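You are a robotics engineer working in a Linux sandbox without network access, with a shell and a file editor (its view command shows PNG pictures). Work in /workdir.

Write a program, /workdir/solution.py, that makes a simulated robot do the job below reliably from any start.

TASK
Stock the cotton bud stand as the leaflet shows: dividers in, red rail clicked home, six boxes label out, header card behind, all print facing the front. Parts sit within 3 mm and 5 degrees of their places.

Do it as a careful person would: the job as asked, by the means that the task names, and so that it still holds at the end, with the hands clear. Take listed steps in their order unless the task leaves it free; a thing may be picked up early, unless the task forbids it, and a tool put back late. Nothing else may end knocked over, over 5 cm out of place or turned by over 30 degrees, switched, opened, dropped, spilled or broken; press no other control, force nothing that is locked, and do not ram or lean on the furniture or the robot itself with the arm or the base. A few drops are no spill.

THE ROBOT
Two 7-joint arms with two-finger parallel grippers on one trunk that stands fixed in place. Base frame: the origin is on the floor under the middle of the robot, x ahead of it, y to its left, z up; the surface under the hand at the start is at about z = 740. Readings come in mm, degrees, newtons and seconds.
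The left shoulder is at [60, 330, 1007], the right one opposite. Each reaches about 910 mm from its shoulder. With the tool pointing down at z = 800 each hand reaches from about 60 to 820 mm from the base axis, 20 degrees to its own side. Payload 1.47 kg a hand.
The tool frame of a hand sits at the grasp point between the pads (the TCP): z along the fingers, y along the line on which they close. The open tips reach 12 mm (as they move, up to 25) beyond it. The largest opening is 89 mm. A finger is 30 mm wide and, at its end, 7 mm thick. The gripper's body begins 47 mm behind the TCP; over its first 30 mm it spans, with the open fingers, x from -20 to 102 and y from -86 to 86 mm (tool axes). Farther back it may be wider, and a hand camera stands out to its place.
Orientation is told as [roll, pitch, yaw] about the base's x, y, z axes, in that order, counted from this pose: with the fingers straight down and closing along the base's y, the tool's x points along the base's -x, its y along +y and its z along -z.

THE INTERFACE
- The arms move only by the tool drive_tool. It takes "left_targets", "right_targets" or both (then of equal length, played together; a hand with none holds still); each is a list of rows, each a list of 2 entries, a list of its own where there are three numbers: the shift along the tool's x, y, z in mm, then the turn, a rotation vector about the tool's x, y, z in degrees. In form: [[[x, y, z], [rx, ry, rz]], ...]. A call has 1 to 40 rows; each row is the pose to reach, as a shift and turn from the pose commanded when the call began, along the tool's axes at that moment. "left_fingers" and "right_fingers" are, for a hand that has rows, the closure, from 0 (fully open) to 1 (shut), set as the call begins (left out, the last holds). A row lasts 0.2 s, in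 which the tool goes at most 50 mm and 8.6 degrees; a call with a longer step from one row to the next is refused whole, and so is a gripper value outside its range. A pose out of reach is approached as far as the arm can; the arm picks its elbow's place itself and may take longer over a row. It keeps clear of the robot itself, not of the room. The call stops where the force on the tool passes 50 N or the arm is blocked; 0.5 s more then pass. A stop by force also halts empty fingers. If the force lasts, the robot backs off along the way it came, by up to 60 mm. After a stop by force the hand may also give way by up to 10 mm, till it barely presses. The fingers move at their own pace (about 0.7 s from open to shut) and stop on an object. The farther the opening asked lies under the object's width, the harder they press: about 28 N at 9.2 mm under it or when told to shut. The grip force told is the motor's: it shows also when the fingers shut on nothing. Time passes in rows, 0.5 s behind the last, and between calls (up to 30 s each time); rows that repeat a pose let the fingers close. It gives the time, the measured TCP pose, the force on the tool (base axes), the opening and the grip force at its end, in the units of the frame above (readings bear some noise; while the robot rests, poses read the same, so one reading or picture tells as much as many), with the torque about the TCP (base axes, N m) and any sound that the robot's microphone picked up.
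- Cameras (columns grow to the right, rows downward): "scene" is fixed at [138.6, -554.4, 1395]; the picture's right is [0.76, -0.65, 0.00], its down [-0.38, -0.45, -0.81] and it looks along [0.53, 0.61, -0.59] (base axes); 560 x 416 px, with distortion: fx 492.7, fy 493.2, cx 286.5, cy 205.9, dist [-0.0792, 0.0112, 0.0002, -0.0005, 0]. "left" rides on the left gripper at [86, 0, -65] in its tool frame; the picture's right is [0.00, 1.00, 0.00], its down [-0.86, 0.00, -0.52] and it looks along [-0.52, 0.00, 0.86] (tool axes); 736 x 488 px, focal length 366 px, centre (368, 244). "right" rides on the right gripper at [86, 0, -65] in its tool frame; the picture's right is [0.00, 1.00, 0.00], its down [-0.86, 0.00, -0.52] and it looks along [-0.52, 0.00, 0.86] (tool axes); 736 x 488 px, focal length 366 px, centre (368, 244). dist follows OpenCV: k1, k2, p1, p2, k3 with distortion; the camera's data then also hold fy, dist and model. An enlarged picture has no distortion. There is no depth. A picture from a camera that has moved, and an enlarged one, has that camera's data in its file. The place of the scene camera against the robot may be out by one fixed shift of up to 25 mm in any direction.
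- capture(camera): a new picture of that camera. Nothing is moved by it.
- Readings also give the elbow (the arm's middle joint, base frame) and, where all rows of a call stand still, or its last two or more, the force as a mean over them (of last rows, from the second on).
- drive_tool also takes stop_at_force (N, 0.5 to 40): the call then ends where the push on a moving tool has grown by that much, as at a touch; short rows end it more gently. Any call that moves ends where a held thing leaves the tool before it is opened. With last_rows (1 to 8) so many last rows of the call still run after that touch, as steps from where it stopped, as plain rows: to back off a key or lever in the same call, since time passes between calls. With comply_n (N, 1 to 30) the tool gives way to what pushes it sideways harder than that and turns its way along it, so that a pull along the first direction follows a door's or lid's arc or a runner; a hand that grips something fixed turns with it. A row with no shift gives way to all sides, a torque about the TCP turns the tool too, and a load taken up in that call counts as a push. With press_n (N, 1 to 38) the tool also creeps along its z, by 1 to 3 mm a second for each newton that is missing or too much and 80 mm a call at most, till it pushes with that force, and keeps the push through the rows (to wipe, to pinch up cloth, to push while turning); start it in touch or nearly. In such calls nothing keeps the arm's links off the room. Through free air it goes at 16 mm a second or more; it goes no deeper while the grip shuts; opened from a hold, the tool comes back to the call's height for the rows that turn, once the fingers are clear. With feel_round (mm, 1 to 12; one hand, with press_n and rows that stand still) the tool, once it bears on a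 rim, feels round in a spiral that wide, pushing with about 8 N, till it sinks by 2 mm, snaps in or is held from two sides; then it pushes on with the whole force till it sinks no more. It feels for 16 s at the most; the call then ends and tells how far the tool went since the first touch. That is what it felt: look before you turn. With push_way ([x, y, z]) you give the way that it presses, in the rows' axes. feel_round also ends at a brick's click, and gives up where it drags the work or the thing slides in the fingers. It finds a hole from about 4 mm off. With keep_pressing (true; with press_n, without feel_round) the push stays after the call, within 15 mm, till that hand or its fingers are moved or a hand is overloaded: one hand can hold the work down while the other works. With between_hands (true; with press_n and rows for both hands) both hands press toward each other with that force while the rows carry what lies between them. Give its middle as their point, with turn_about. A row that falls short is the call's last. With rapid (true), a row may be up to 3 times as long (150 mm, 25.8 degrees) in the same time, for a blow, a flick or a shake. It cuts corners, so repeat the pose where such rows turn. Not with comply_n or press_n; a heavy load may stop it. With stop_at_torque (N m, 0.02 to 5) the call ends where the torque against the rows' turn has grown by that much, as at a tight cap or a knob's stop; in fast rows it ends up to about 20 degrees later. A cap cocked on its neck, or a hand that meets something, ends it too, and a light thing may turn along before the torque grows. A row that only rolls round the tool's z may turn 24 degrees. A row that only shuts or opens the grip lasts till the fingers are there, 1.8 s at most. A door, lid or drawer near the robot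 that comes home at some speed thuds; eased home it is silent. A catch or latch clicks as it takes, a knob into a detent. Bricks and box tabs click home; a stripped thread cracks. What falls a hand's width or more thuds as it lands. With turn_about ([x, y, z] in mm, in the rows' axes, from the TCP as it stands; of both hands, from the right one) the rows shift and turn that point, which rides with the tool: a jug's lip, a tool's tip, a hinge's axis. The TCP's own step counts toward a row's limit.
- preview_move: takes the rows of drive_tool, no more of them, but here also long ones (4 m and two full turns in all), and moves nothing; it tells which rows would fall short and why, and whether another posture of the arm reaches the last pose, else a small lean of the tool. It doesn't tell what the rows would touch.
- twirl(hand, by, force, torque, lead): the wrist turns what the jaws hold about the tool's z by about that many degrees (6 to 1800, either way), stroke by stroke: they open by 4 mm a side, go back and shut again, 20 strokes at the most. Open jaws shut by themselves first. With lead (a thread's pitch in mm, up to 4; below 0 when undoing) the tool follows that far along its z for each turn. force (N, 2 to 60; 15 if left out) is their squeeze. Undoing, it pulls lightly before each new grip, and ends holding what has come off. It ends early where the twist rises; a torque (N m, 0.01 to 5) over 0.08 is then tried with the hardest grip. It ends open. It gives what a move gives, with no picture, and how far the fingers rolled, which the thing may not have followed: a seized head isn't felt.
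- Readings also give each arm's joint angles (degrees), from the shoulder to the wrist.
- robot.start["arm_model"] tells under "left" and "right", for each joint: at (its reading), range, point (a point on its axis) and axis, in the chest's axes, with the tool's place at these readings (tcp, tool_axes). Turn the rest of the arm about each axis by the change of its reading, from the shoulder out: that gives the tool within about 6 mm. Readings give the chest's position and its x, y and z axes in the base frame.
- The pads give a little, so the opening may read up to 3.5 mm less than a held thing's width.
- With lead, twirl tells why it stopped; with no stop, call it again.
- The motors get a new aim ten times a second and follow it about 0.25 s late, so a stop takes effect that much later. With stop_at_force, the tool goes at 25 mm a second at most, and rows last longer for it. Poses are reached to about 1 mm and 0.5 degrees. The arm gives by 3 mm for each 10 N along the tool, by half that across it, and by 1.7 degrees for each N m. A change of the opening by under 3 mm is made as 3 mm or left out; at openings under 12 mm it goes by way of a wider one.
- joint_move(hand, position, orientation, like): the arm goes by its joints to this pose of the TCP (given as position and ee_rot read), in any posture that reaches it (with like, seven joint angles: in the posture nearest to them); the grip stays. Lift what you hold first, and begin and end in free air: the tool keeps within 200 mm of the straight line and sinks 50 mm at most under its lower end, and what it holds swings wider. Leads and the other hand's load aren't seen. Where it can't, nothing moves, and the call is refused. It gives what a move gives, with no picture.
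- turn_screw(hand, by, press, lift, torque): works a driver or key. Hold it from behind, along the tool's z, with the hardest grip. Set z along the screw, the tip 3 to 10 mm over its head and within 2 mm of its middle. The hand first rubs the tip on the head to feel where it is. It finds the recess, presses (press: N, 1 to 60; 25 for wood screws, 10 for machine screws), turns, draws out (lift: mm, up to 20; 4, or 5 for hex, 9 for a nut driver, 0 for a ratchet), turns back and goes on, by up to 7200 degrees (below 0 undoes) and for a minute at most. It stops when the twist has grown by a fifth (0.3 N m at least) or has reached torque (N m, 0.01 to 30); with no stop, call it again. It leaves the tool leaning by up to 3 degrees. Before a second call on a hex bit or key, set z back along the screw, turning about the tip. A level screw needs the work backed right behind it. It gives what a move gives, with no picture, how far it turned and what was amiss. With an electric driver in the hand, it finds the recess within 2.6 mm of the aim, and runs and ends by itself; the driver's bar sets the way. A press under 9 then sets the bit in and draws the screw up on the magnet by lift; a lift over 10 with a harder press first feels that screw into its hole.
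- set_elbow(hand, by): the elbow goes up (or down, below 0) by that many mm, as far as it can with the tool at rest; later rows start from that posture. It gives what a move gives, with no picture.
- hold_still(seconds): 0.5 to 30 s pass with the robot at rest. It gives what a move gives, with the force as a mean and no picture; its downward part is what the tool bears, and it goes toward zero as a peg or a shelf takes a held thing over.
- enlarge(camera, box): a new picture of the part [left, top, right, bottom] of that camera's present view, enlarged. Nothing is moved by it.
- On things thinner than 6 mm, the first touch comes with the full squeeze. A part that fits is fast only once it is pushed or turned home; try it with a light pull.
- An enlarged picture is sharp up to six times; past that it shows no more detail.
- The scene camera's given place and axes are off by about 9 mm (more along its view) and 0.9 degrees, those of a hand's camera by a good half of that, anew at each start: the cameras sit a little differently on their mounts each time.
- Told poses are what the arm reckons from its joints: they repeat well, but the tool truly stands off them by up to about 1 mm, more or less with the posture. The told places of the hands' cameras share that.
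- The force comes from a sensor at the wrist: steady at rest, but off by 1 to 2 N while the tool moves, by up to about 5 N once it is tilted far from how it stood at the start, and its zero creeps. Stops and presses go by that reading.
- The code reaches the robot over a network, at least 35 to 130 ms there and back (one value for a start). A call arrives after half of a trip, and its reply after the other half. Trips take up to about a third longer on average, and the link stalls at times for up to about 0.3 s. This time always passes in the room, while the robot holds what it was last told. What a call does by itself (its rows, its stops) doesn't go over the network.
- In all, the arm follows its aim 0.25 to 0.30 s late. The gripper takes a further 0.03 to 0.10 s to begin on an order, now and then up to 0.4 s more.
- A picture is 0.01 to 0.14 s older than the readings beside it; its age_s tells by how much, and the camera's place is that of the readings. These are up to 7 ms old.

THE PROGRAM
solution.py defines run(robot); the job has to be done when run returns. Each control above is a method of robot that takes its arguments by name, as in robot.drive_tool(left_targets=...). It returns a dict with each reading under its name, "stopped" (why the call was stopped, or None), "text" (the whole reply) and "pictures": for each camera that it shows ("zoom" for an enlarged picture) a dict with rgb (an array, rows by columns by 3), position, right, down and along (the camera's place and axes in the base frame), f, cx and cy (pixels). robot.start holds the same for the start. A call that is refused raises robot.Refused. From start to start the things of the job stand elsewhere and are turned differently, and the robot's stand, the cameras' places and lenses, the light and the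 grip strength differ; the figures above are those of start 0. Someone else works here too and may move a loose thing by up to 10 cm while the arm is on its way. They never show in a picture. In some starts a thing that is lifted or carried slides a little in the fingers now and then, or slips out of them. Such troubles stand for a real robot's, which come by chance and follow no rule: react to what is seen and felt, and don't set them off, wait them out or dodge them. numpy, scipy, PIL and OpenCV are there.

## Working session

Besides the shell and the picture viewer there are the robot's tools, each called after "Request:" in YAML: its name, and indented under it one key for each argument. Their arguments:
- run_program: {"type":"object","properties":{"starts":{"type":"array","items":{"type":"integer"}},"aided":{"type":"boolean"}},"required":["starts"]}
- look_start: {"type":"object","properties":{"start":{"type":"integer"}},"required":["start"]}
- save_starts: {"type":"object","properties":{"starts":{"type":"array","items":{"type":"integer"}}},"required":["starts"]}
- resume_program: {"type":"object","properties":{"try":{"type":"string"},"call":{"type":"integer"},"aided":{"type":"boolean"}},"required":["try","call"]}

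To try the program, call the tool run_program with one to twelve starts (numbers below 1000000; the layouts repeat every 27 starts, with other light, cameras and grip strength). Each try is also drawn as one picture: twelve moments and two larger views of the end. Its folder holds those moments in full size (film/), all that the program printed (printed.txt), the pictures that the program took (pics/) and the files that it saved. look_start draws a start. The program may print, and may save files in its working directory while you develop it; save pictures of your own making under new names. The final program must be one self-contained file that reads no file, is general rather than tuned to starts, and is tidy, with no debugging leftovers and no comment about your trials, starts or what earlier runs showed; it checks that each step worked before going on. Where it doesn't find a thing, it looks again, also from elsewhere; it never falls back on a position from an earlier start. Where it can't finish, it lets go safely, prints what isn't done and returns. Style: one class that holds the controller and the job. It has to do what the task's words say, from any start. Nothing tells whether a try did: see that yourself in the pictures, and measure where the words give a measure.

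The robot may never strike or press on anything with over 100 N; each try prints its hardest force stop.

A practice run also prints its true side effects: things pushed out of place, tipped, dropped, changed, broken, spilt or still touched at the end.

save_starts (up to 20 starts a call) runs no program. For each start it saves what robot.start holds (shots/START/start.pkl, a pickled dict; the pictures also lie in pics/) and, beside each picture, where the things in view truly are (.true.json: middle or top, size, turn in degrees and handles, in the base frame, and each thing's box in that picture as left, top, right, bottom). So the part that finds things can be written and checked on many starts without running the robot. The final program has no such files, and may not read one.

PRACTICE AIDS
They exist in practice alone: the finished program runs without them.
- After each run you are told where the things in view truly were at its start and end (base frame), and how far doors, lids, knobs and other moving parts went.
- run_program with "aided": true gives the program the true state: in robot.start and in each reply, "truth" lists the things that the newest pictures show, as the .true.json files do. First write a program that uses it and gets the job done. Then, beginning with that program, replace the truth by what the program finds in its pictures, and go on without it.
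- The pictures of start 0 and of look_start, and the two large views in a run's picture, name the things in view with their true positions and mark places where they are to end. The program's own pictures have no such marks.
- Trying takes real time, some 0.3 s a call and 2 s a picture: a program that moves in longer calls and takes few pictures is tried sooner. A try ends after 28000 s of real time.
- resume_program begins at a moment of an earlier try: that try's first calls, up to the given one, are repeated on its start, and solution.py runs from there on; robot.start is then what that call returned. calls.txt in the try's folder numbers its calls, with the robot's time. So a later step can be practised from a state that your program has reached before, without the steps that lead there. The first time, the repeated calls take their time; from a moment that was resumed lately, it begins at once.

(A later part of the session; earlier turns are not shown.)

View /workdir/runs/056_start174/film.png

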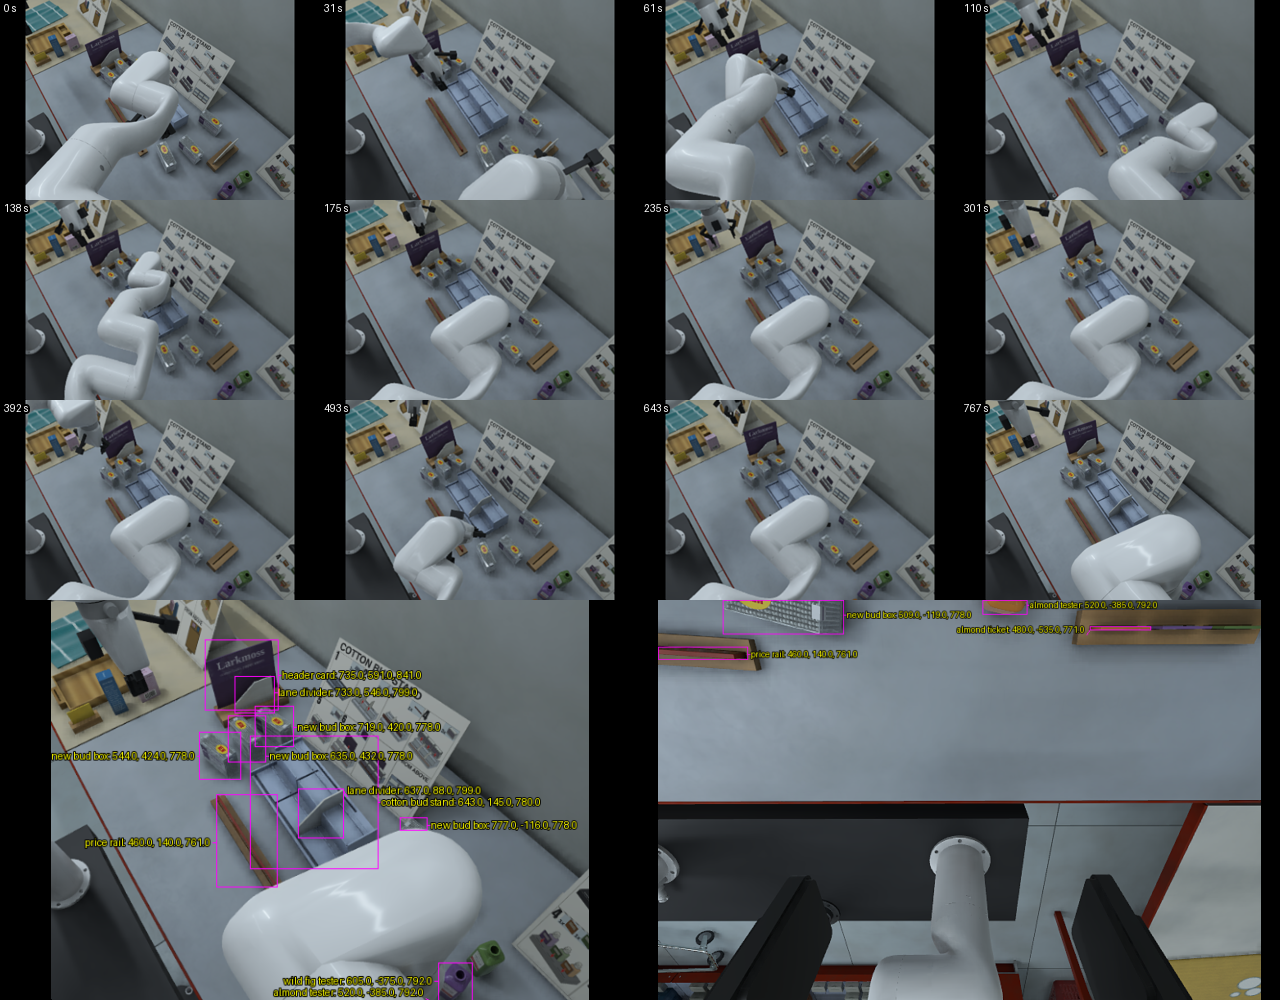

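View /workdir/runs/056_start165/film.png

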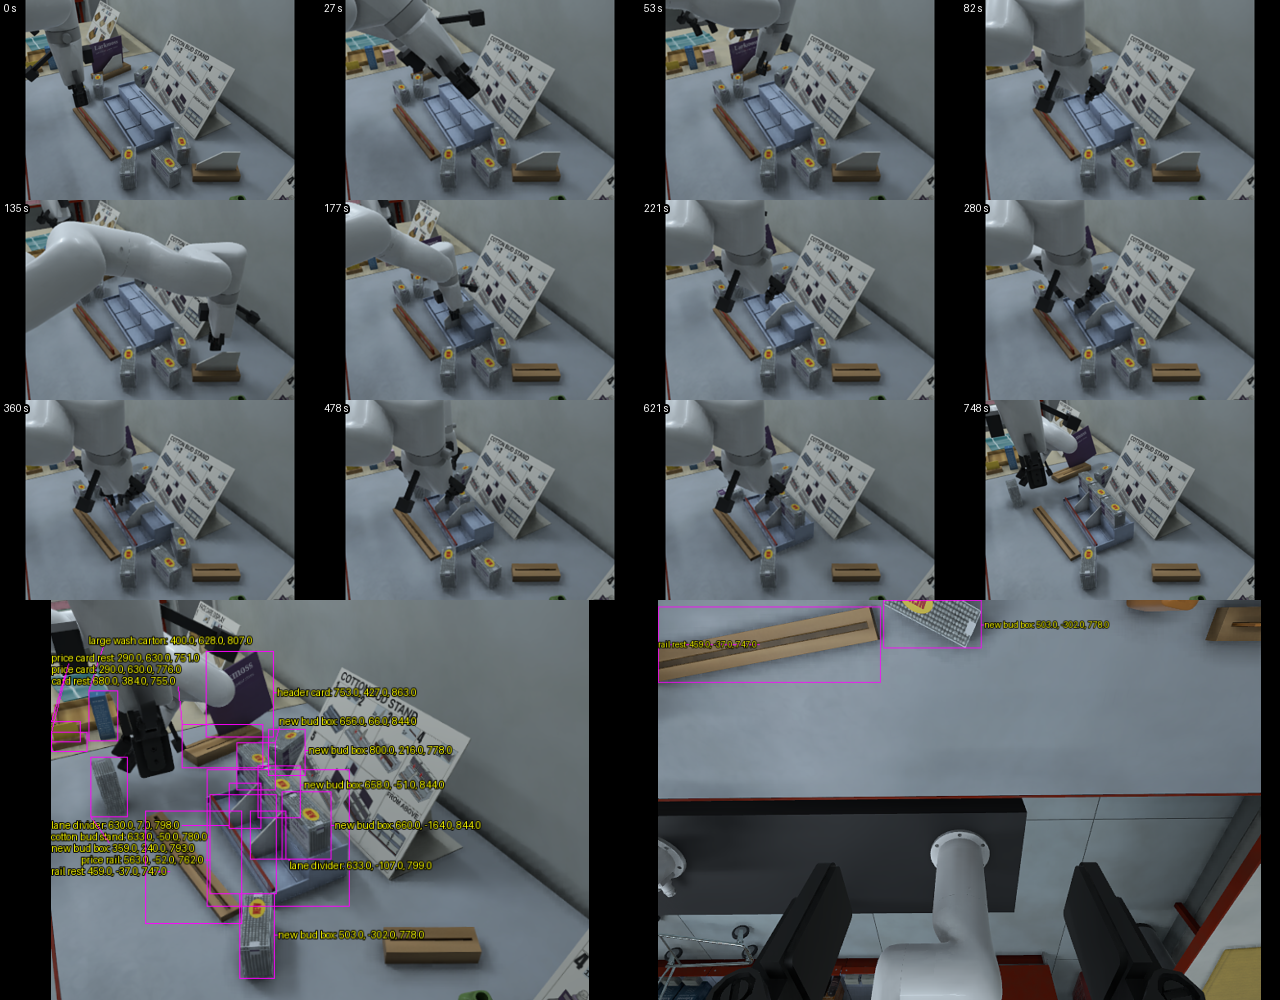

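```bash
cd /workdir && ls && wc -l src/*.py && cat src/b_motion.py
```

```text
build.py
core.py
dev
ev.sh
lay.png
lay.py
lg.sh
m.png
m2.png
m3.png
o.png
o1
o2
old
p
pics
res.sh
runs
shots
solution.py
src
start0
t.py
t2.py
t3.py
t4.py
t5.py
t6.py
tab.py
   416 src/a_shapes.py
   385 src/b_motion.py
   226 src/c_vision.py
   207 src/d_finding.py
   211 src/e_planning.py
   326 src/f_hands.py
   376 src/g_mending.py
   147 src/h_job.py
  2294 total


class Stocker:
    """Drives both arms, keeps a model of the table, and does the job."""

    def __init__(self, robot):
        self.robot, self.state = robot, robot.start
        self.troubles = RuntimeError, ValueError, robot.Refused
        chest = frame(*np.array(self.state['chest axes']), self.state['chest position'])
        self.arms, self.mount = {}, {}
        for hand in HANDS:
            model, picture = self.state['arm_model'][hand], self.state['pictures'][hand]
            self.arms[hand] = Record(
                at=np.radians(model['at']), limits=np.radians(model['range']) + np.radians([7, -7]),
                points=carry(chest, model['point']), axes=unit(model['axis'] @ chest[:3, :3].T),
                tool=chest @ frame(*np.array(model['tool_axes']), model['tcp']))
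            camera = frame(picture['right'], picture['down'], picture['along'], picture['position'])
            self.mount[hand] = inv(self.tool(hand)) @ from_step(to_step(camera))
        self.aimed = {hand: self.tool(hand) for hand in HANDS}
        self.white, self.things, self.calibrated, self.failed, self.staged = {}, {}, [], [], []
        self.fences = [block((280, 1200), (-1200, 1200), (TABLE, TABLE + 210)),
                       block((800, 1200), (-1200, 1200), (TABLE, TABLE + 280))]
        self.slots = self.places()
        self.held, self.surveyed, self.inspected, self.setbacks, self.stuck = None, False, False, 0, 0

    # ---- The robot ----

    def tool(self, hand):
        turned = Rotation.from_euler('xyz', self.state[hand + '_ee_rot'], degrees=True).as_matrix()
        return frame(*(turned @ TOOL_DOWN).T, self.state[hand + '_position'])

    def joints(self, hand):
        return np.radians(self.state[hand + '_joint angles'])

    def opening(self, hand):
        return int(np.clip(round(self.state[hand + '_grip_width']), 0, 88))

    def force(self, hand):
        return np.array(self.state[hand + '_wrist_force'])

    def holds(self, hand):
        return self.held is not None and self.held.hand == hand

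    def call(self, control, goals=None, **arguments):
        """Uses a control, notes what each hand was last told, and notices when the held part is gone."""
        self.state = getattr(self.robot, control)(**arguments)
        for hand, goal in (goals or {}).items():
            mm, degrees = gap(self.tool(hand), goal)
            short = (mm > 3 or degrees > 2) and np.linalg.norm(self.force(hand)) < 4
            self.aimed[hand] = self.tool(hand) if short or self.state['stopped'] else goal
        if self.held:
            hand, part, grasp = self.held.hand, self.held.part, self.held.grasp
            part.pose = self.tool(hand) @ inv(grasp.tool)
            if self.state[hand + '_grip_force'] < 4 or self.state[hand + '_grip_width'] < grasp.width * 0.6:
                self.lay(part, grounded(part.pose, part.model))
                self.held, self.failed, part.lost = None, [], True
                raise RuntimeError(f'the {part.name} slipped out of the fingers')

    def settle(self, seconds=0.5):
        self.call('hold_still', seconds=seconds)

    def play(self, hand, way, touch=None, opening=None, **more):
        """Goes through poses, one a row; tells whether it got to the last one unstopped."""
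        if touch:
            more['stop_at_force'] = touch
        if opening is not None:
            more[hand + '_fingers'] = float(np.clip(1 - opening / FULL_OPENING, 0, 1))
        for first in range(0, len(way), 40):
            poses = way[first:first + 40]
            rows = [to_step(inv(self.aimed[hand]) @ pose).reshape(2, 3).tolist() for pose in poses]
            self.call('drive_tool', {hand: poses[-1]}, **{hand + '_targets': rows}, **more)
            if self.aimed[hand] is not poses[-1]:
                return False
        return True

    def drive(self, hand, goal, pace=25.0, touch=None, opening=None):
        """Goes straight to a pose, at pace mm a row; tells whether it got there unstopped."""
        return self.play(hand, between(self.aimed[hand], goal, pace, min(pace / 2, 7.0)), touch, opening)

    def glide(self, hand, way, touch=None, opening=None):
        """Goes through poses in free air; where it does not get through, it goes back the way it came."""
        start = self.aimed[hand]
        if not (self.play(hand, way, touch, opening) and self.is_at(hand, way[-1])):
            done = np.argmin([sum(gap(self.tool(hand), pose)) for pose in way])
            self.play(hand, through([self.aimed[hand]] + way[:done][::-1] + [start], 25, 7), touch=15)
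            raise RuntimeError(f'the {hand} hand did not get through')

    def move(self, hand, goal, pace=25.0, touch=None, opening=None):
        """Goes straight to a pose through free air."""
        self.glide(hand, between(self.aimed[hand], goal, pace, min(pace / 2, 7.0)), touch, opening)

    def is_at(self, hand, goal):
        mm, degrees = gap(self.tool(hand), goal)
        return mm < 5 and degrees < 2.5

    def trim(self, hand, goal, point):
        """Makes up for what the arm has missed of a pose, as it shows at a point of the tool frame."""
        for _ in range(4):
            miss = carry(goal, point) - carry(self.tool(hand), point)
            if np.linalg.norm(miss[:2]) < 0.12:
                break
            self.drive(hand, shift(*miss[:2]) @ self.aimed[hand])

    def fingers(self, hand, opening):
        self.play(hand, [self.aimed[hand]] * 3, opening=opening)

    # ---- Kinematics ----

    def forward(self, hand, joints):
        """The tool's pose, and a point on and the direction of each joint's axis."""
        arm, pose, points, axes = self.arms[hand], np.eye(4), [], []
        for point, axis, angle in zip(arm.points, arm.axes, np.degrees(joints - arm.at)):
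            points.append(carry(pose, point))
            axes.append(pose[:3, :3] @ axis)
            pose = pose @ turn(axis, angle, point)
        return pose @ arm.tool, np.array(points), np.array(axes)

    def solve(self, hand, goal, joints, ease=0):
        """Joint angles for a pose, or None; the first ease steps also raise the elbow."""
        for step in range(ease + 20):
            tool, points, axes = self.forward(hand, joints)
            twist = cv2.Rodrigues(goal[:3, :3] @ tool[:3, :3].T)[0].ravel()
            error = np.r_[(goal[:3, 3] - tool[:3, 3]) / 300, twist]
            if step >= ease and np.linalg.norm(error) < 5e-4:
                return joints
            jacobian = np.vstack([np.cross(axes, tool[:3, 3] - points).T / 300, axes.T])
            pull = -joints * Z[[0, 0, 2, 0, 0, 0, 0]] * (step < ease)
            change = pull + jacobian.T @ np.linalg.solve(
                jacobian @ jacobian.T + 2e-4 * np.eye(6), error - jacobian @ pull)
            change *= min(1, 0.5 / (np.abs(change).max() + 1e-9))
            joints = np.clip(joints + change, *self.arms[hand].limits.T)
        return None

    def postures(self, hand, goal):
        """Joint angles that reach a pose with the elbow up and the wrist not flipped over."""
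        arm = self.arms[hand]
        wrist = carry(goal, (0, 0, -247)) - arm.points[0]
        for forearm, extra in product(np.radians([0, 70, -70]), (0, 2 * np.pi)):
            seed = np.array([np.arctan2(wrist[1], wrist[0]) * arm.axes[0, 2], 0.2, 0, 1.6, forearm, 1.0, 0])
            spin = inv(self.forward(hand, seed)[0]) @ goal
            seed[6] = np.arctan2(spin[0, 1] - spin[1, 0], spin[0, 0] + spin[1, 1])
            if extra and abs(seed[6]) < 2.2:
                continue
            seed[6] -= extra * np.sign(seed[6])
            joints = self.solve(hand, goal, seed, ease=10)
            if joints is not None and abs(joints[2]) < 0.7 and abs(joints[4]) < 2.0 and abs(joints[6]) < 2.8:
                yield joints

    def stretch(self, hand, tools):
        """The least distance from shoulder to wrist that these poses ask for."""
        tools = np.asarray(tools)
        flange = tools[..., :3, 3] - 247 * tools[..., :3, 2] - self.arms[hand].points[0]
        along = (flange * tools[..., :3, 2]).sum(-1)
        return np.hypot(along, np.sqrt(np.abs((flange ** 2).sum(-1) - along ** 2)) - 76)

    def off_column(self, hand, points):
        """How far points lie from the column under an arm's shoulder, and from the other arm's upright part."""
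        own, other = (points - self.arms[each].points[0] for each in (hand, OTHER[hand]))
        return np.minimum(np.linalg.norm(np.maximum(own, (-np.inf, -np.inf, 0)), axis=-1),
                          np.linalg.norm(other[..., :2], axis=-1) - 25)

    # ---- Room to move ----

    def limb(self, hand, joints, opening):
        """The bulk of a forearm and its hand in a posture."""
        tool, points, _ = self.forward(hand, joints)
        along = unit(points[4] - points[3])
        across = unit(np.cross(along, X + Y / 3 + Z / 7))
        return joined([(FOREARM, frame(along, across, np.cross(along, across), points[3])), (gripper(opening), tool)])

    def obstacles(self, hand, *but, arm=True):
        """All that a hand must keep clear of, but for the named things and what it holds.

        A thing that no longer stands where it stood may stand anywhere near there.
        """
        but += (self.held.part.name,) if self.holds(hand) else ()
        placed = [(thing.model, thing.pose) for thing in self.things.values() if thing.name not in but]
        zones = [block((150, 1500), (-1500, 1500), (0, TABLE))] + self.fences
        for thing in self.things.values():
            if thing.lost and not thing.astray:
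                rims = carry(thing.pose, thing.model.rims)
                zones.append(block(*zip(rims.min(0) - (80, 80, 0), rims.max(0) + (80, 80, 0))))
        placed.append((bulk(zones, 1e4), np.eye(4)))
        if arm:
            other = OTHER[hand]
            limb = self.limb(other, self.joints(other), self.opening(other))
            placed.append((limb, self.tool(other) @ inv(self.forward(other, self.joints(other))[0])))
        return joined(placed)

    def arm_clear(self, hand, joints, around):
        """Whether the forearm stays off the things around, and the wrist off the columns."""
        points = self.forward(hand, joints)[1]
        return (self.off_column(hand, points[4]) > COLUMN
                and distance(np.linspace(points[3], points[4], 8), around.solids).min() > 62)

    def follow(self, hand, joints, tools, around):
        """The joint angles at the end of straight moves through these poses, or None."""
        for pose in through(tools, 70, 12):
            before, joints = joints, self.solve(hand, pose, joints)
            if joints is None or np.abs(joints - before).max() > 0.9 or not self.arm_clear(hand, joints, around):
                return None
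        return joints

    def posture_for(self, hand, tools, around):
        """Joint angles at the first pose from which the arm gets through the others, or None."""
        for joints in self.postures(hand, tools[0]):
            if self.arm_clear(hand, joints, around) and self.follow(hand, joints, tools, around) is not None:
                return joints
        return None

    def traveller(self, hand):
        """A hand as it is about to set out: its pose, its posture, and its bulk with that of its load."""
        load = [(self.held.part.model, inv(self.held.grasp.tool))] if self.holds(hand) else []
        return Record(hand=hand, pose=self.tool(hand), joints=self.joints(hand), loaded=bool(load),
                      bulk=joined([(gripper(self.opening(hand)), np.eye(4))] + load))

    def sweep(self, hand, first, last, straight=False):
        """The tool's poses between two postures: by the joints, or straight and turning about the vertical."""
        shares = np.linspace(0, 1, int(np.abs(last - first).max() / 0.06) + 2)
        tools = [self.forward(hand, first + share * (last - first))[0] for share in shares]
        if not straight:
            return tools
        spin = sum(to_step(b @ inv(a))[5] for a, b in zip(tools, tools[1:]))
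        tilt, way = to_step(inv(turn(Z, spin) @ tools[0]) @ tools[-1])[3:], (tools[-1] - tools[0])[:3, 3]
        shares = np.linspace(0, 1, int(max(np.linalg.norm(way) / 20, (abs(spin) + np.linalg.norm(tilt)) / 6)) + 2)
        return [shift(*way * t) @ turn(Z, spin * t, tools[0][:3, 3]) @ tools[0] @ turn(tilt, t) for t in shares]

    def traverse(self, traveller, first, last, around, sag):
        """The tool's poses on a free way between two postures, or None; a load goes straight if it can."""
        hand = traveller.hand
        for straight in (True, False) if traveller.loaded else (False,):
            tools = self.sweep(hand, first, last, straight)
            order = np.argsort((np.arange(len(tools)) + 2) % 5, kind='stable')
            if any(not in_free_air(traveller.bulk, tools[i], around, 17, sag) for i in order):
                continue
            if traveller.loaded:
                end = self.follow(hand, first, tools, around)
                if end is not None and np.abs(end - last).max() < 1.5:
                    return tools
            elif all(self.arm_clear(hand, joints, around) for joints in np.linspace(first, last, 12)):
                return tools
        return None

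    def exits(self, hand, pose, mover, around, sag):
        """Ways from a pose out into free air that need no turning, the cheapest first."""
        along = unit(np.cross(pose[:3, 1], Z) + 1e-3 * pose[:3, 2] * (1, 1, 0))
        axes = np.array([30 * along, 30 * np.cross(Z, along), 16 * Z])
        room, farthest = clearance(mover, [pose], around, 80), max(self.stretch(hand, pose), WRIST_REACH)
        least = min(room - np.clip(room / 2, 0.6, 1.5), 8)
        queue, done, ends = [(0.0, (0, 0, 0), None, [pose, pose])], set(), []
        while queue and queue[0][0] < 420:
            cost, cell, _, way = heapq.heappop(queue)
            if cell in done or cost and self.stretch(hand, way[-1]) > farthest:
                continue
            room = clearance(mover, between(*way[-2:], 12 if least > 2 else 5, 5), around, 20)
            if room < least:
                continue
            done.add(cell)
            end = way[-1][:3, 3]
            if (all(np.linalg.norm(end - other) > 12 + cost / 4 for other in ends)
                    and in_free_air(mover, way[-1], around, 20, sag)):
                ends.append(end)
                yield Record(cost=cost, way=way, least=least, end=end, joints=None, tried=False)
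            for step in product((0, 1, -1), (0, 1, -1), (0, 1, 2)):
                onward = tuple(np.add(cell, step))
                if onward not in done:
                    price = np.linalg.norm(step @ axes) * (1 + (20 - room) / 25)
                    heapq.heappush(queue, (cost + price, onward, cell, way + [shift(*onward @ axes) @ pose]))

    def open_up(self, hand, exit_, joints, mover, around):
        """Straightens a way out, and tells whether the arm can follow it."""
        if not exit_.tried:
            way, rest = exit_.way[:1], exit_.way[2:]
            while rest:
                far = next(k for k in range(len(rest) - 1, -1, -1) if k == 0 or clearance(
                    mover, between(way[-1], rest[k], 12 if exit_.least > 2 else 5, 5), around) >= exit_.least)
                way, rest = way + [rest[far]], rest[far + 1:]
            exit_.way, exit_.joints, exit_.tried = way, self.follow(hand, joints, way, around), True
        return exit_.joints is not None

    def route(self, traveller, goal, posture, around, sag=0):
        """A way to a pose: out into free air, across with sag mm more room below, and in again; or None."""
        hand, mover = traveller.hand, traveller.bulk
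        sources = [self.exits(hand, pose, mover, around, sag) for pose in (traveller.pose, goal)]
        outs, ins, refused = [], [], set()
        for number in (1, 5, 15, 45):
            for known, source in zip((outs, ins), sources):
                known += islice(source, number - len(known))
            pairs = sorted(product(outs, ins), key=lambda pair: (
                pair[0].cost + pair[1].cost + 0.7 * np.linalg.norm(pair[0].end - pair[1].end)))
            for out, into in pairs:
                if ((id(out), id(into)) in refused or not self.open_up(hand, out, traveller.joints, mover, around)
                        or not self.open_up(hand, into, posture, mover, around)):
                    continue
                refused.add((id(out), id(into)))
                tools = self.traverse(traveller, out.joints, into.joints, around, sag)
                if tools:
                    return Record(out=out, into=into, tools=tools)
        return None

    def travel(self, hand, goal, posture):
        """Takes a hand and its load to a pose; failing a direct route, it goes home first, and then the other hand."""
        if max(gap(self.tool(hand), goal)) < 2:
            return
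        self.failed.append((hand, goal))
        for next_ in (hand, OTHER[hand], None):
            trip = self.traveller(hand), goal, posture, self.obstacles(hand)
            route = self.holds(hand) and self.route(*trip, sag=18) or self.route(*trip)
            if route:
                self.pass_along(hand, route)
                self.failed.pop()
                return
            if next_ == hand or next_ and not self.holds(next_):
                self.go_home(next_)
        raise RuntimeError(f'the {hand} hand has no free route')

    def failures(self, hand, tools):
        """How often, in the present step, a hand has failed to get to a pose like each of these."""
        return sum((np.linalg.norm(tools[..., :3, 3] - pose[:3, 3], axis=-1) < 70)
                   & ((tools[..., :3, :3] * pose[:3, :3]).sum((-1, -2)) > 2.8)
                   for which, pose in self.failed if which == hand)

    def pass_along(self, hand, route):
        for pose in route.out.way[1:]:
            self.move(hand, pose, pace=12, touch=5)
        first, last, end = route.out.joints, route.into.joints, route.into.way[-1]
        if self.holds(hand):
            self.glide(hand, through([self.aimed[hand]] + route.tools[1:-1] + [end], 25, 7))
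        else:
            turns = np.abs(last - first) * (1, 1, 1, 1, 1, 1, 0.4)
            for joints in np.linspace(first, last, int(turns.max()) + 2)[1:]:
                self.swing(hand, end if np.allclose(joints, last) else self.forward(hand, joints)[0], joints)
        for pose in route.into.way[-2::-1]:
            self.move(hand, pose, pace=12, touch=5)

    def swing(self, hand, pose, joints):
        """Goes to a pose by the joints, or in rows along the same way where that is refused."""
        try:
            self.call('joint_move', {hand: pose}, hand=hand, position=pose[:3, 3].tolist(),
                      orientation=roll_pitch_yaw(pose).tolist(), like=np.degrees(joints).tolist())
        except self.robot.Refused:
            tools = [self.aimed[hand]] + self.sweep(hand, self.joints(hand), joints)[1:-1] + [pose]
            self.glide(hand, through(tools, 45, 8))
        if self.state['stopped'] or not self.is_at(hand, pose):
            raise RuntimeError(f'the {hand} hand did not get through')

    def home(self, hand):
        pose = shift(400, 330 * SIDE[hand], TABLE + 420) @ turn(Z, 180) @ frame(*TOOL_DOWN, 0 * X)
        return pose, next(self.postures(hand, pose))

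    def at_home(self, hand):
        return max(gap(self.tool(hand), self.home(hand)[0])) < 5

    def go_home(self, hand):
        """Takes a hand up and to its own side, if there is a route."""
        if not self.at_home(hand):
            route = self.route(self.traveller(hand), *self.home(hand), self.obstacles(hand))
            if route:
                self.pass_along(hand, route)

    def prepare(self, hand, opening):
        """Sets empty fingers to an opening; where there is no room for that, the hand goes home first."""
        around = self.obstacles(hand)
        if any(clearance(gripper(int(each)), [self.tool(hand)], around) < 4
               for each in np.linspace(self.opening(hand), opening, 4)[1:]):
            self.go_home(hand)
        self.fingers(hand, opening)

    def aim(self, hand, target, eye, spin=0):
        """Brings a hand's camera near to eye, looking at target, its wrist spun by about so much."""
        around, mover, options = self.obstacles(hand), self.traveller(hand).bulk, []
        toward = unit((self.arms[hand].points[0] - target) * (1, 1, 0))
        for nearer, higher, extra in product((0, 50, 100, 160, 230), (0, 50, 110, 180), (0, 20, -20, 45, -45, 80, -80)):
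            place = eye + nearer * toward + higher * Z
            along = unit(target - place)
            right = unit(np.cross(along, Z - toward))
            camera = frame(right, np.cross(along, right), along, place) @ turn(Z, spin + extra)
            pose = camera @ turn(X, -5) @ inv(self.mount[hand])
            options.append((nearer + higher + abs(extra) * 1.5 + 200 * self.failures(hand, pose), pose))
        for _, pose in sorted(options, key=lambda option: option[0]):
            if self.stretch(hand, pose) < WRIST_REACH - 10 and clearance(mover, [pose], around, 35) >= 35:
                posture = self.posture_for(hand, [pose], around)
                if posture is not None:
                    return self.travel(hand, pose, posture)
        raise RuntimeError(f'the {hand} camera has no place to look from')
```

```bash
cd /workdir && cat runs/056_start165/printed.txt | tail -30; tail -30 runs/056_start165/calls.txt | cut -c1-220
```

```text
Setback: not all boxes are to be seen.
Setback: the box 3 slipped out of the fingers.
Setback: the left hand has no free route.
Setback: the left hand has no free route.
Setback: the left hand has no free route.
Setback: the left hand has no free route.
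Setback: the left hand has no free route.
Setback: the left hand has no free route.
Setback: the left hand has no free route.
Not done: box, box, box, card
332 648.3 s drive_tool
333 652.8 s drive_tool
334 654.2 s drive_tool
335 655.5 s drive_tool
336 656.8 s drive_tool
337 660.7 s drive_tool
338 665.4 s drive_tool
339 668.4 s drive_tool
340 671.7 s drive_tool
341 673.2 s drive_tool
342 676.6 s drive_tool
343 680.8 s drive_tool
344 687.0 s hold_still
345 687.9 s drive_tool
346 691.8 s drive_tool
347 697.4 s hold_still
348 698.2 s drive_tool
349 702.7 s drive_tool
350 709.2 s hold_still
351 710.1 s drive_tool
352 714.3 s drive_tool
353 719.9 s hold_still
354 721.2 s drive_tool
355 725.6 s drive_tool
356 731.6 s hold_still
357 732.9 s drive_tool
358 737.3 s drive_tool
359 742.0 s hold_still
360 742.8 s drive_tool
361 748.1 s drive_tool
```

```bash
cd /workdir && cat src/f_hands.py src/h_job.py
```

```text
    # ---- Taking and putting ----

    def grab(self, plan):
        """Goes to a part, makes sure of where it and its neighbours are, and closes the fingers on it.

        A plate seen edge on may hardly show; at every other try it is enough that its rest does.
        """
        hand, part, grasp = plan.hand, plan.part, plan.grasp
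        self.note('plan', part.name, hand, plan.cost, grasp.depth, grasp.width, to_step(grasp.tool))
        (self.go_home if part.astray else self.watch)(OTHER[hand])
        self.prepare(hand, plan.take.opening)
        self.travel(hand, plan.take.tools[0], plan.take.posture)
        self.settle()
        views = [self.picture(hand)]
        copies = self.refine(self.group(part), views)
        self.note('close look', *copies)
        rest_shows = self.setbacks % 2 and any(copy.name == part.rest and copy.score > 0.7 for copy in copies)
        if copies[0].score < (0.42 if part.rest else 0.55) and not rest_shows:
            part.lost = True
            raise RuntimeError(f'the {part.name} is not where it was')
        self.believe(copies, part)
        for other in self.things.values():
            if other.kind == 'box' and other is not part and self.setbacks < 3:
                copy = moved(other)
                self.fit([copy], views, (4, 2, 2))
                if copy.count > 90 and copy.score < 0.3:
                    other.lost = True
                    raise RuntimeError(f'the {other.name} is not where it was')
        around = self.obstacles(hand, part.name)
        take = self.plan_take(hand, part, grasp, self.approaches(part, plan.anyhow), around, room=1.0)
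        if take is None:
            self.failed.append((hand, plan.take.tools[1]))
            raise RuntimeError(f'the way to the {part.name} is not free')
        self.move(hand, take.tools[0], pace=8, opening=take.opening)
        self.pinch(hand, part, grasp, take)
        return take

    def believe(self, copies, part):
        """Takes over what a look at a part has shown; of the parts beside it, only a clear change."""
        for copy in copies:
            thing = self.things[copy.name]
            beside = thing.rest and thing is not part
            if copy.score > 0.55 and (not beside or np.linalg.norm(centre(copy) - centre(thing)) > 5):
                thing.pose = copy.pose

    def pinch(self, hand, part, grasp, take):
        """Goes in from before a part and closes the fingers on it; comes back out where that fails."""
        before, tool = take.tools[:2]
        if grasp.depth < 6:
            longer = fingertip(grasp.width) - fingertip(take.opening)
            there = (self.drive(hand, tool @ shift(z=-8), pace=4, touch=4)
                     and not self.drive(hand, tool @ shift(z=longer + 4), pace=0.6, touch=3))
            there = there and carry(inv(tool), self.tool(hand)[:3, 3])[2] > longer - 2
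            self.drive(hand, self.aimed[hand] @ shift(z=-longer - 0.5), pace=2)
        else:
            there = self.drive(hand, tool, pace=4, touch=4)
        if there and self.close_on(hand, part, grasp, take.way.lean):
            return
        self.failed.append((hand, tool))
        self.fingers(hand, take.opening)
        self.drive(hand, before, pace=6, touch=8)
        raise RuntimeError(f'the fingers did not close on the {part.name}')

    def close_on(self, hand, part, grasp, lean=0):
        """Closes the fingers, gently on a box; tells whether they hold the part.

        A box that is met askew may stay so or come straight; the width held tells which.
        """
        skews = np.radians(np.linspace(0, abs(lean), 6))
        widths = grasp.width * (np.cos(skews) + 1 / np.cos(skews)) / 2 + grasp.depth * np.tan(skews)
        for opening in grasp.width - np.array([4, 4, 7.5]) if part.kind == 'box' else (0, 0):
            self.fingers(hand, opening)
            if self.state[hand + '_grip_force'] > 11:
                break
        width = self.state[hand + '_grip_width']
        wedge = part.kind == 'divider' and grasp.width > 4
        if not max(2, grasp.width - 3 - 8 * wedge) < width < widths[-1] + 3 + 3 * wedge:
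            return False
        skew = turn(X, np.sign(lean) * np.degrees(np.interp(width, widths, skews)), 60 * Z)
        self.held = Record(hand=hand, part=part, askew=bool(lean),
                           grasp=Record(**dict(vars(grasp), tool=skew @ grasp.tool)))
        return True

    def lift(self, plan):
        """Takes a part and lifts it straight up, well clear of where it stood if there is room for that."""
        hand, lifted = plan.hand, self.grab(plan).tools[2]
        plan.part.before, plan.part.rest = moved(plan.part), None
        self.move(hand, lifted, pace=5, touch=15 if plan.part.astray else None)
        higher = between(lifted, shift(z=28) @ lifted, 7, 5)
        if (self.stretch(hand, higher).max() < WRIST_REACH
                and clearance(self.traveller(hand).bulk, higher, self.obstacles(hand)) > 3):
            self.drive(hand, higher[-1], pace=10)

    def let_go(self, held, opening):
        if self.held is held:
            self.held = None
        self.fingers(held.hand, opening)
        self.aimed[held.hand] = self.tool(held.hand)
        self.drive(held.hand, self.aimed[held.hand] @ withdrawn(held.part.kind, held.grasp, 12), pace=5)

    def way_for_held(self, ways):
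        """How the part, as it is held now, can go along one of these ways; or None."""
        held = self.held
        return self.way_for(held.hand, held.part.kind, held.grasp, ways, self.obstacles(held.hand, arm=False), 1)

    def set_down(self, put=None):
        """Sets the held part down on the table, as planned if it is still held so."""
        hand, part = self.held.hand, self.held.part
        put = (put and self.way_for_held([put.way])) or self.way_for_held(self.spots(part))
        if put is None:
            raise RuntimeError(f'there is no room to set the {part.name} down')
        self.travel(hand, put.tools[0], put.posture)
        self.drive(hand, shift(z=-6) @ put.tools[1], pace=2, touch=4)
        self.lay(part, put.way.poses[-1])
        self.let_go(self.held, put.opening)

    def abandon(self):
        """Sets the held part down on free table or, failing that, by feel right under the hand."""
        held = self.held
        with suppress(*self.troubles):
            self.set_down()
        if self.held:
            self.drive(held.hand, shift(z=-500) @ self.aimed[held.hand], pace=5, touch=4)
            self.lay(held.part, held.part.pose)
            held.part.lost = True
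            self.let_go(held, min(held.grasp.width + 14, 88))

    def card_in_rest(self):
        own = carry(inv(self.things['card rest'].pose), centre(self.things['card']))
        return abs(own[0]) < 65 and abs(own[1] - REST_SLOT) < 10 and own[2] > 90

    def slide_card(self):
        """Uncovers the divider beside the card: the card goes along its slot and up onto the slot's end."""
        card = self.things['card']

        def poses():
            rest = self.things['card rest'].pose
            slot = rest @ shift(y=carry(inv(rest), card.pose[:3, 3])[1]) @ turn(Z, 180 * (rest[0, 0] < 0))
            start = inv(slot) @ upright(card.pose)
            own = turn(Z, 180 * (start[0, 0] < 0))
            tilted = turn(Y, -np.degrees(np.arctan2(24, 93))) @ shift(100) @ own
            return [slot @ step for step in (shift(z=8) @ start, shift(start[0, 3] - 96, 0, 14) @ tilted,
                                             shift(10, 0, 14) @ tilted, shift(10, 0, 6.8) @ tilted)]

        plan = self.plan('left', card, [Record(poses=poses(), cost=0)], routed=False)
        if plan is None:
            raise RuntimeError('the card is out of reach')
        self.grab(plan)
        *steps, last = poses()
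        rise = 0
        for pose, pace in zip(steps, (3, 3, 5)):
            while not self.drive('left', shift(z=rise) @ pose @ plan.grasp.tool, pace, touch=4) and rise < 12:
                self.drive('left', shift(z=4) @ self.aimed['left'], pace=2)
                rise += 4
        self.drive('left', last @ plan.grasp.tool, pace=1.5, touch=3)
        self.let_go(self.held, 18)
        card.pose, card.slack = last, card.slack + (0, 0, 1.5, 0, 2, 0)
        self.settle()
        views = [self.picture('left'), self.picture('right', carry(last, card.model.corners))]
        seen, = self.refine([card], views[1:], 24, 8, last @ turn(X, 90))
        self.note('slid', seen, to_step(inv(last) @ seen.pose))
        if seen.score > 0.55 and gap(seen.pose, last)[0] > 5:
            card.pose = seen.pose
        self.believe(self.refine(self.group(card), views[:1], 4, 2), card)

    def sight_stand(self, hand, focus=()):
        """Finds the stand as this hand reckons; gives its view, and the other hand's made to agree."""
        self.settle()
        stand = self.things['stand']
        focus = np.vstack([carry(stand.pose, stand.model.corners), *focus])
        views = [self.picture(hand), self.picture(OTHER[hand], focus)]
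        for span in (14, 110):
            whole, = self.refine([stand], views, span, span / 4)
            agreed = self.fit([whole], views, (5, 3, 2, 2), [FIXED, LOOSE])
            self.note('stand', span, whole, to_step(inv(views[1].camera) @ agreed[1].camera))
            if whole.score > 0.56:
                bare = moved(whole, model=Record(**dict(vars(SHAPES['stand']), solids=stand.model.solids)))
                agreed = self.fit([bare], agreed, (2, 2), [FIXED, (0.1, 0.02)])
                stand.pose = bare.pose if gap(bare.pose, whole.pose)[0] < 1.5 else whole.pose
                return agreed
        stand.lost = True
        raise RuntimeError('the stand is not where it was')

    def regard(self, views):
        """Finds how the held part sits in the fingers; the first view is the holding hand's.

        How the tall card leans hardly shows in the views; that is left as the pads set it.
        """
        tool, part, grasp = self.tool(self.held.hand), self.held.part, self.held.grasp
        closing = np.abs(grasp.tool[:3, 1])
        loose = moved(part, pivot=grasp.tool[:3, 3], slack=np.r_[5 - 4.7 * closing, 0.2 + 3.8 * closing])
        loose.slack[3] *= 0.05 if part.kind == 'card' else 1
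        for span, twist in ((24, 16), (50, 60)):
            held, = self.refine([loose], views, span, twist, tool @ turn(X, 90))
            self.fit([held], views, (3, 2, 2), [FIXED, (0.3, 0.05)])
            self.note('measured', self.things['stand'], held, to_step(inv(part.pose) @ held.pose))
            if held.score > 0.55:
                part.pose = self.right_way_round(held, views)
                self.held.grasp = Record(**dict(vars(grasp), tool=inv(part.pose) @ tool))
                return
        raise RuntimeError(f'the {part.name} is not to be seen in the hand')

    def measure(self):
        """Finds anew where the stand is and how the held part sits in the fingers."""
        part = self.held.part
        self.regard(self.sight_stand(self.held.hand, [carry(part.pose, part.model.corners)]))

    def way_in(self, slot):
        put = self.way_for_held(self.ways_into(slot))
        if put is None:
            raise RuntimeError(f'the {self.held.part.name} cannot be brought to its place as it is held')
        return put

    def feel(self, hand, tools, across=None):
        """Follows poses till something stops the way down; a stop to the side moves the way over.

        A plate that bears on the rim of its slot is rubbed across it once, so that it drops in.
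        """
        bias = self.aimed[hand] @ inv(tools[0])
        for before, tool in zip(tools, tools[1:]):
            sideways = abs((tool - before)[2, 3]) < 0.5
            if self.drive(hand, bias @ tool, pace=0.6 if sideways else 1.5, touch=4):
                continue
            if sideways:
                bias = shift(*(self.aimed[hand] - bias @ tool)[:2, 3]) @ bias
                continue
            if across is None or (self.tool(hand) - tools[-1])[2, 3] < 10:
                return
            self.note('rub', self.tool(hand)[2, 3] - tools[-1][2, 3])
            self.play(hand, [shift(*across * np.sin(angle) - 1.4 * Z) @ self.aimed[hand]
                             for angle in np.linspace(0, 2 * np.pi, 25)])
            if not self.drive(hand, bias @ tool, pace=1.5, touch=4):
                return

    def insert(self, slot):
        """Brings the held part over its place and feels it in, a little aside if it does not go."""
        hand, part = self.held.hand, self.held.part
        put = self.way_in(slot)
        for _ in range(3):
            self.travel(hand, put.tools[0], put.posture)
            if self.setbacks or self.at_home(OTHER[hand]):
                self.watch(OTHER[hand])
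            self.measure()
            put = self.way_in(slot)
            if max(gap(self.tool(hand), put.tools[0])) < 15:
                break
        for tool in put.tools[:put.way.mouth + 1]:
            self.move(hand, tool, pace=4, touch=5)
        for attempt, aside in enumerate((0, 0, 1, -1, 2, -2)):
            if attempt or slot.kind != 'box':
                self.measure()
                put = self.way_in(slot)
            offset = shift(*put.way.poses[-1][:3, 1] * aside * 0.6)
            mouth, *inside = [offset @ tool for tool in put.tools[put.way.mouth:-1]]
            self.move(hand, mouth, pace=4, touch=8)
            if slot.kind != 'box':
                self.trim(hand, mouth, carry(inv(self.held.grasp.tool), slot.lead))
            across = put.way.poses[-1][:3, 1] * RUB[slot.kind] if slot.kind in RUB else None
            self.feel(hand, [mouth] + inside + [shift(z=-4) @ inside[-1]], across)
            left = self.tool(hand)[2, 3] - inside[-1][2, 3]
            self.note('stopped', left, to_step(inv(self.things['stand'].pose @ slot.place) @ part.pose))
            if left < (3.5 if slot.kind == 'box' else 6):
                break
            self.move(hand, shift(z=mouth[2, 3] - self.tool(hand)[2, 3]) @ self.aimed[hand], pace=4)
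        else:
            raise RuntimeError(f'the {part.name} does not go in')
        if slot.kind == 'rail':
            self.click_home(hand)
        self.lay(part, self.things['stand'].pose @ slot.place)
        slot.part = part
        self.let_go(self.held, put.opening)
        if not self.admit(slot, self.sight_stand(hand, [carry(part.pose, part.model.corners)])):
            raise RuntimeError(f'the {part.name} does not sit in its place')

    def click_home(self, hand):
        """Presses the held rail down ever harder, till a light pull no longer lifts it."""
        for force in (18, 28, 40):
            self.drive(hand, shift(z=-25) @ self.aimed[hand], pace=1, touch=force)
            if not self.drive(hand, shift(z=4) @ self.aimed[hand], pace=0.5, touch=3):
                return
        raise RuntimeError('the rail does not click home')

    def card_stretch(self, stand):
        """How far the left arm has to reach, at best, to put the card into a stand that stands so."""
        tools = np.array([grasp.tool for grasp in grasps('card') if grasp.depth > 25 and grasp.tool[2, 3] > 165
                          and grasp.tool[2, 2] < -0.7 and abs(grasp.tool[0, 3]) < 70])
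        poses = self.ways_into(self.slots[-1], stand)[0].poses
        return np.max([self.stretch('left', pose @ tools) for pose in poses], axis=0).min()

    def draw_stand(self):
        """Pulls the left end of a stand nearer, behind its rail, till the card's slot is within reach."""
        stand = self.things['stand']
        first = stand.pose
        for _ in range(3):
            if self.card_stretch(stand.pose) < WRIST_REACH - 11:
                return
            around = joined([(thing.model, thing.pose) for thing in self.things.values() if thing is not stand])
            poses = [stand.pose]
            while (self.card_stretch(poses[-1]) > WRIST_REACH - 16 and gap(poses[-1], first)[0] < 38
                   and clearance(SHAPES['stand'], poses[-1:], around) > 6):
                poses.append(poses[-1] @ turn(Z, 0.5, 208 * X))
            if len(poses) < 3:
                return
            self.watch('right')
            self.prepare('left', 0)
            around = self.obstacles('left')
            for spin in (180, 0):
                hook = shift(-135, GROOVE_Y + 19, LOW_FLOOR + 29) @ turn(Z, spin) @ frame(*TOOL_DOWN, 0 * X)
                above = shift(z=30) @ stand.pose @ hook
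                posture = self.posture_for('left', [above, stand.pose @ hook, poses[-1] @ hook], around)
                if posture is not None:
                    break
            else:
                raise RuntimeError('the stand is out of reach')
            self.travel('left', above, posture)
            self.sight_stand('left')
            if gap(stand.pose, poses[0])[0] > 4:
                continue
            self.move('left', poses[0] @ hook, pace=4, touch=4)
            self.play('left', [pose @ shift(y=-3) @ hook for pose in poses], touch=25)
            self.note('pulled', len(poses), self.force('left'))
            stand.pose = poses[-1]
            self.drive('left', shift(*3 * stand.pose[:3, 1]) @ self.tool('left'), pace=3)
            self.move('left', shift(z=40) @ self.aimed['left'], pace=8)
            self.sight_stand('left')

    # ---- The job ----

    def sits(self, slot, views):
        """The pose in the stand of a slot's part if the views show it in its place, print to the front; or None."""
        part, place, foot = slot.part, self.things['stand'].pose @ slot.place, 12 * Z
        slack = (2, 2, 2, 1, 1, 1) if part.kind == 'box' else (2, 0.3, 2, 1, 1, 0.2)
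        seen, = self.refine([moved(part, pose=place, pivot=foot, slack=np.array(slack))], views, 1.5, 2,
                            place @ shift(*foot) @ turn(Y, 90))
        self.note('check', seen, to_step(inv(place) @ seen.pose), self.printed(seen, views))
        mm, degrees = gap(place @ shift(z=38), self.right_way_round(seen, views) @ shift(z=38))
        return slot.place @ inv(place) @ seen.pose if seen.score > 0.55 and mm < 3.4 and degrees < 4 else None

    def admit(self, slot, views):
        """Makes a slot's part one with the stand if the views show it in its place; tells whether they do."""
        slot.sits = self.sits(slot, views)
        slot.part.lost = slot.sits is None
        if slot.part.lost:
            self.things[slot.part.name] = slot.part
        else:
            self.things.pop(slot.part.name, None)
        self.restock()
        return not slot.part.lost

    def restock(self):
        parts = [(slot.part.model, slot.sits) for slot in self.slots if slot.sits is not None]
        self.things['stand'].model = stocked(parts)

    def fetch(self, slot):
        """Picks up a part for a slot, or does what has to come first; a part that went astray goes first."""
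        parts = [thing for thing in self.things.values() if thing.kind == slot.kind]
        for some in [[part] for part in parts if part.astray] + [[part for part in parts if not part.astray]]:
            plan = self.choose(some, self.ways_into(slot))
            if plan:
                return self.lift(plan)
            some = sorted((part for part in some if part.astray or self.staged.count(part.name) < 3),
                          key=lambda part: centre(part)[0])
            for part in some:
                if part.rest == 'card rest' and part.kind == 'divider' and self.card_in_rest():
                    return self.slide_card()
                ways = self.spots(part) if part.kind == 'box' else [Record(poses=[shift(z=120) @ part.pose], cost=0)]
                plan = self.choose([part], ways, 25, anyhow=True)
                if plan:
                    self.staged += [part.name] * (not part.astray)
                    self.lift(plan)
                    return self.set_down(plan.put) if part.kind == 'box' else None
            for part in (part for part in some if not part.rest and part.kind != 'card' and self.stuck < 6):
                for hand in self.hands_for(part):
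                    move = self.plan_drag(hand, part)
                    if move:
                        return self.drag(hand, part, move)
        raise RuntimeError(f'no {slot.kind} can be brought to its place')

    def fill(self, slot):
        """Gets a part into a slot, changing the hold on it till one serves."""
        if slot is self.slots[3] and not self.held and self.setbacks < 3:
            self.draw_stand()
        for _ in range(7):
            if not self.held:
                self.fetch(slot)
            elif self.held.askew or self.held.part.kind != slot.kind:
                self.set_down()
            elif self.way_for_held(self.ways_into(slot)):
                return self.insert(slot)
            elif slot.kind == 'box':
                self.set_down()
            else:
                self.hand_over(slot)
        raise RuntimeError(f'no hold on a {slot.kind} serves')

    def inspect(self):
        """Looks the stocked stand over from both sides; a box or card that is not in its place counts as lost."""
        for hand in HANDS:
            self.watch(hand)
        views = self.sight_stand('left')
        for slot in self.slots[3:]:
            slot.sits = None
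            self.restock()
            self.admit(slot, views)
        self.inspected = True

    def advance(self):
        """Does the next step of the job; tells whether the job is done."""
        if not self.surveyed:
            self.take_stock()
            return False
        for slot in self.slots:
            if slot.part and slot.sits is None:
                slot.part.lost = True
        for thing in list(self.things.values()):
            if thing.lost:
                self.find_again(thing)
        for slot in self.slots:
            if slot.sits is None:
                self.inspected = False
                self.fill(slot)
                return False
        if not self.inspected:
            self.inspect()
            return False
        for hand in HANDS:
            self.go_home(hand)
        return True

    def recover(self):
        """Gets ready for another try; a part that keeps giving trouble in the fingers is taken up anew."""
        self.back_off()
        if self.held and self.setbacks > 4 and self.held.part.kind != 'card':
            self.abandon()
            self.setbacks = 1
        elif self.held:
            with suppress(*self.troubles):
                self.examine()

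    def give_up(self):
        """Sets down what is held, takes the hands clear, and tells what is not done."""
        if self.held:
            with suppress(*self.troubles):
                self.abandon()
        for hand in HANDS:
            with suppress(*self.troubles):
                self.go_home(hand)
        print('Not done:', ', '.join(slot.kind for slot in self.slots if slot.sits is None) or 'the last look')

    def work(self):
        """Does step after step, and tries again after a setback, but not without end."""
        for _ in range(50):
            try:
                if self.setbacks:
                    self.recover()
                if self.advance():
                    print('The stand is stocked.')
                    return
                self.setbacks, self.failed = 0, []
            except self.troubles as trouble:
                print(f'Setback: {trouble}.')
                self.setbacks += 1
                if self.setbacks > 7:
                    break
        self.give_up()

    def note(self, *things):
        pass


def run(robot):
    Stocker(robot).work()
```

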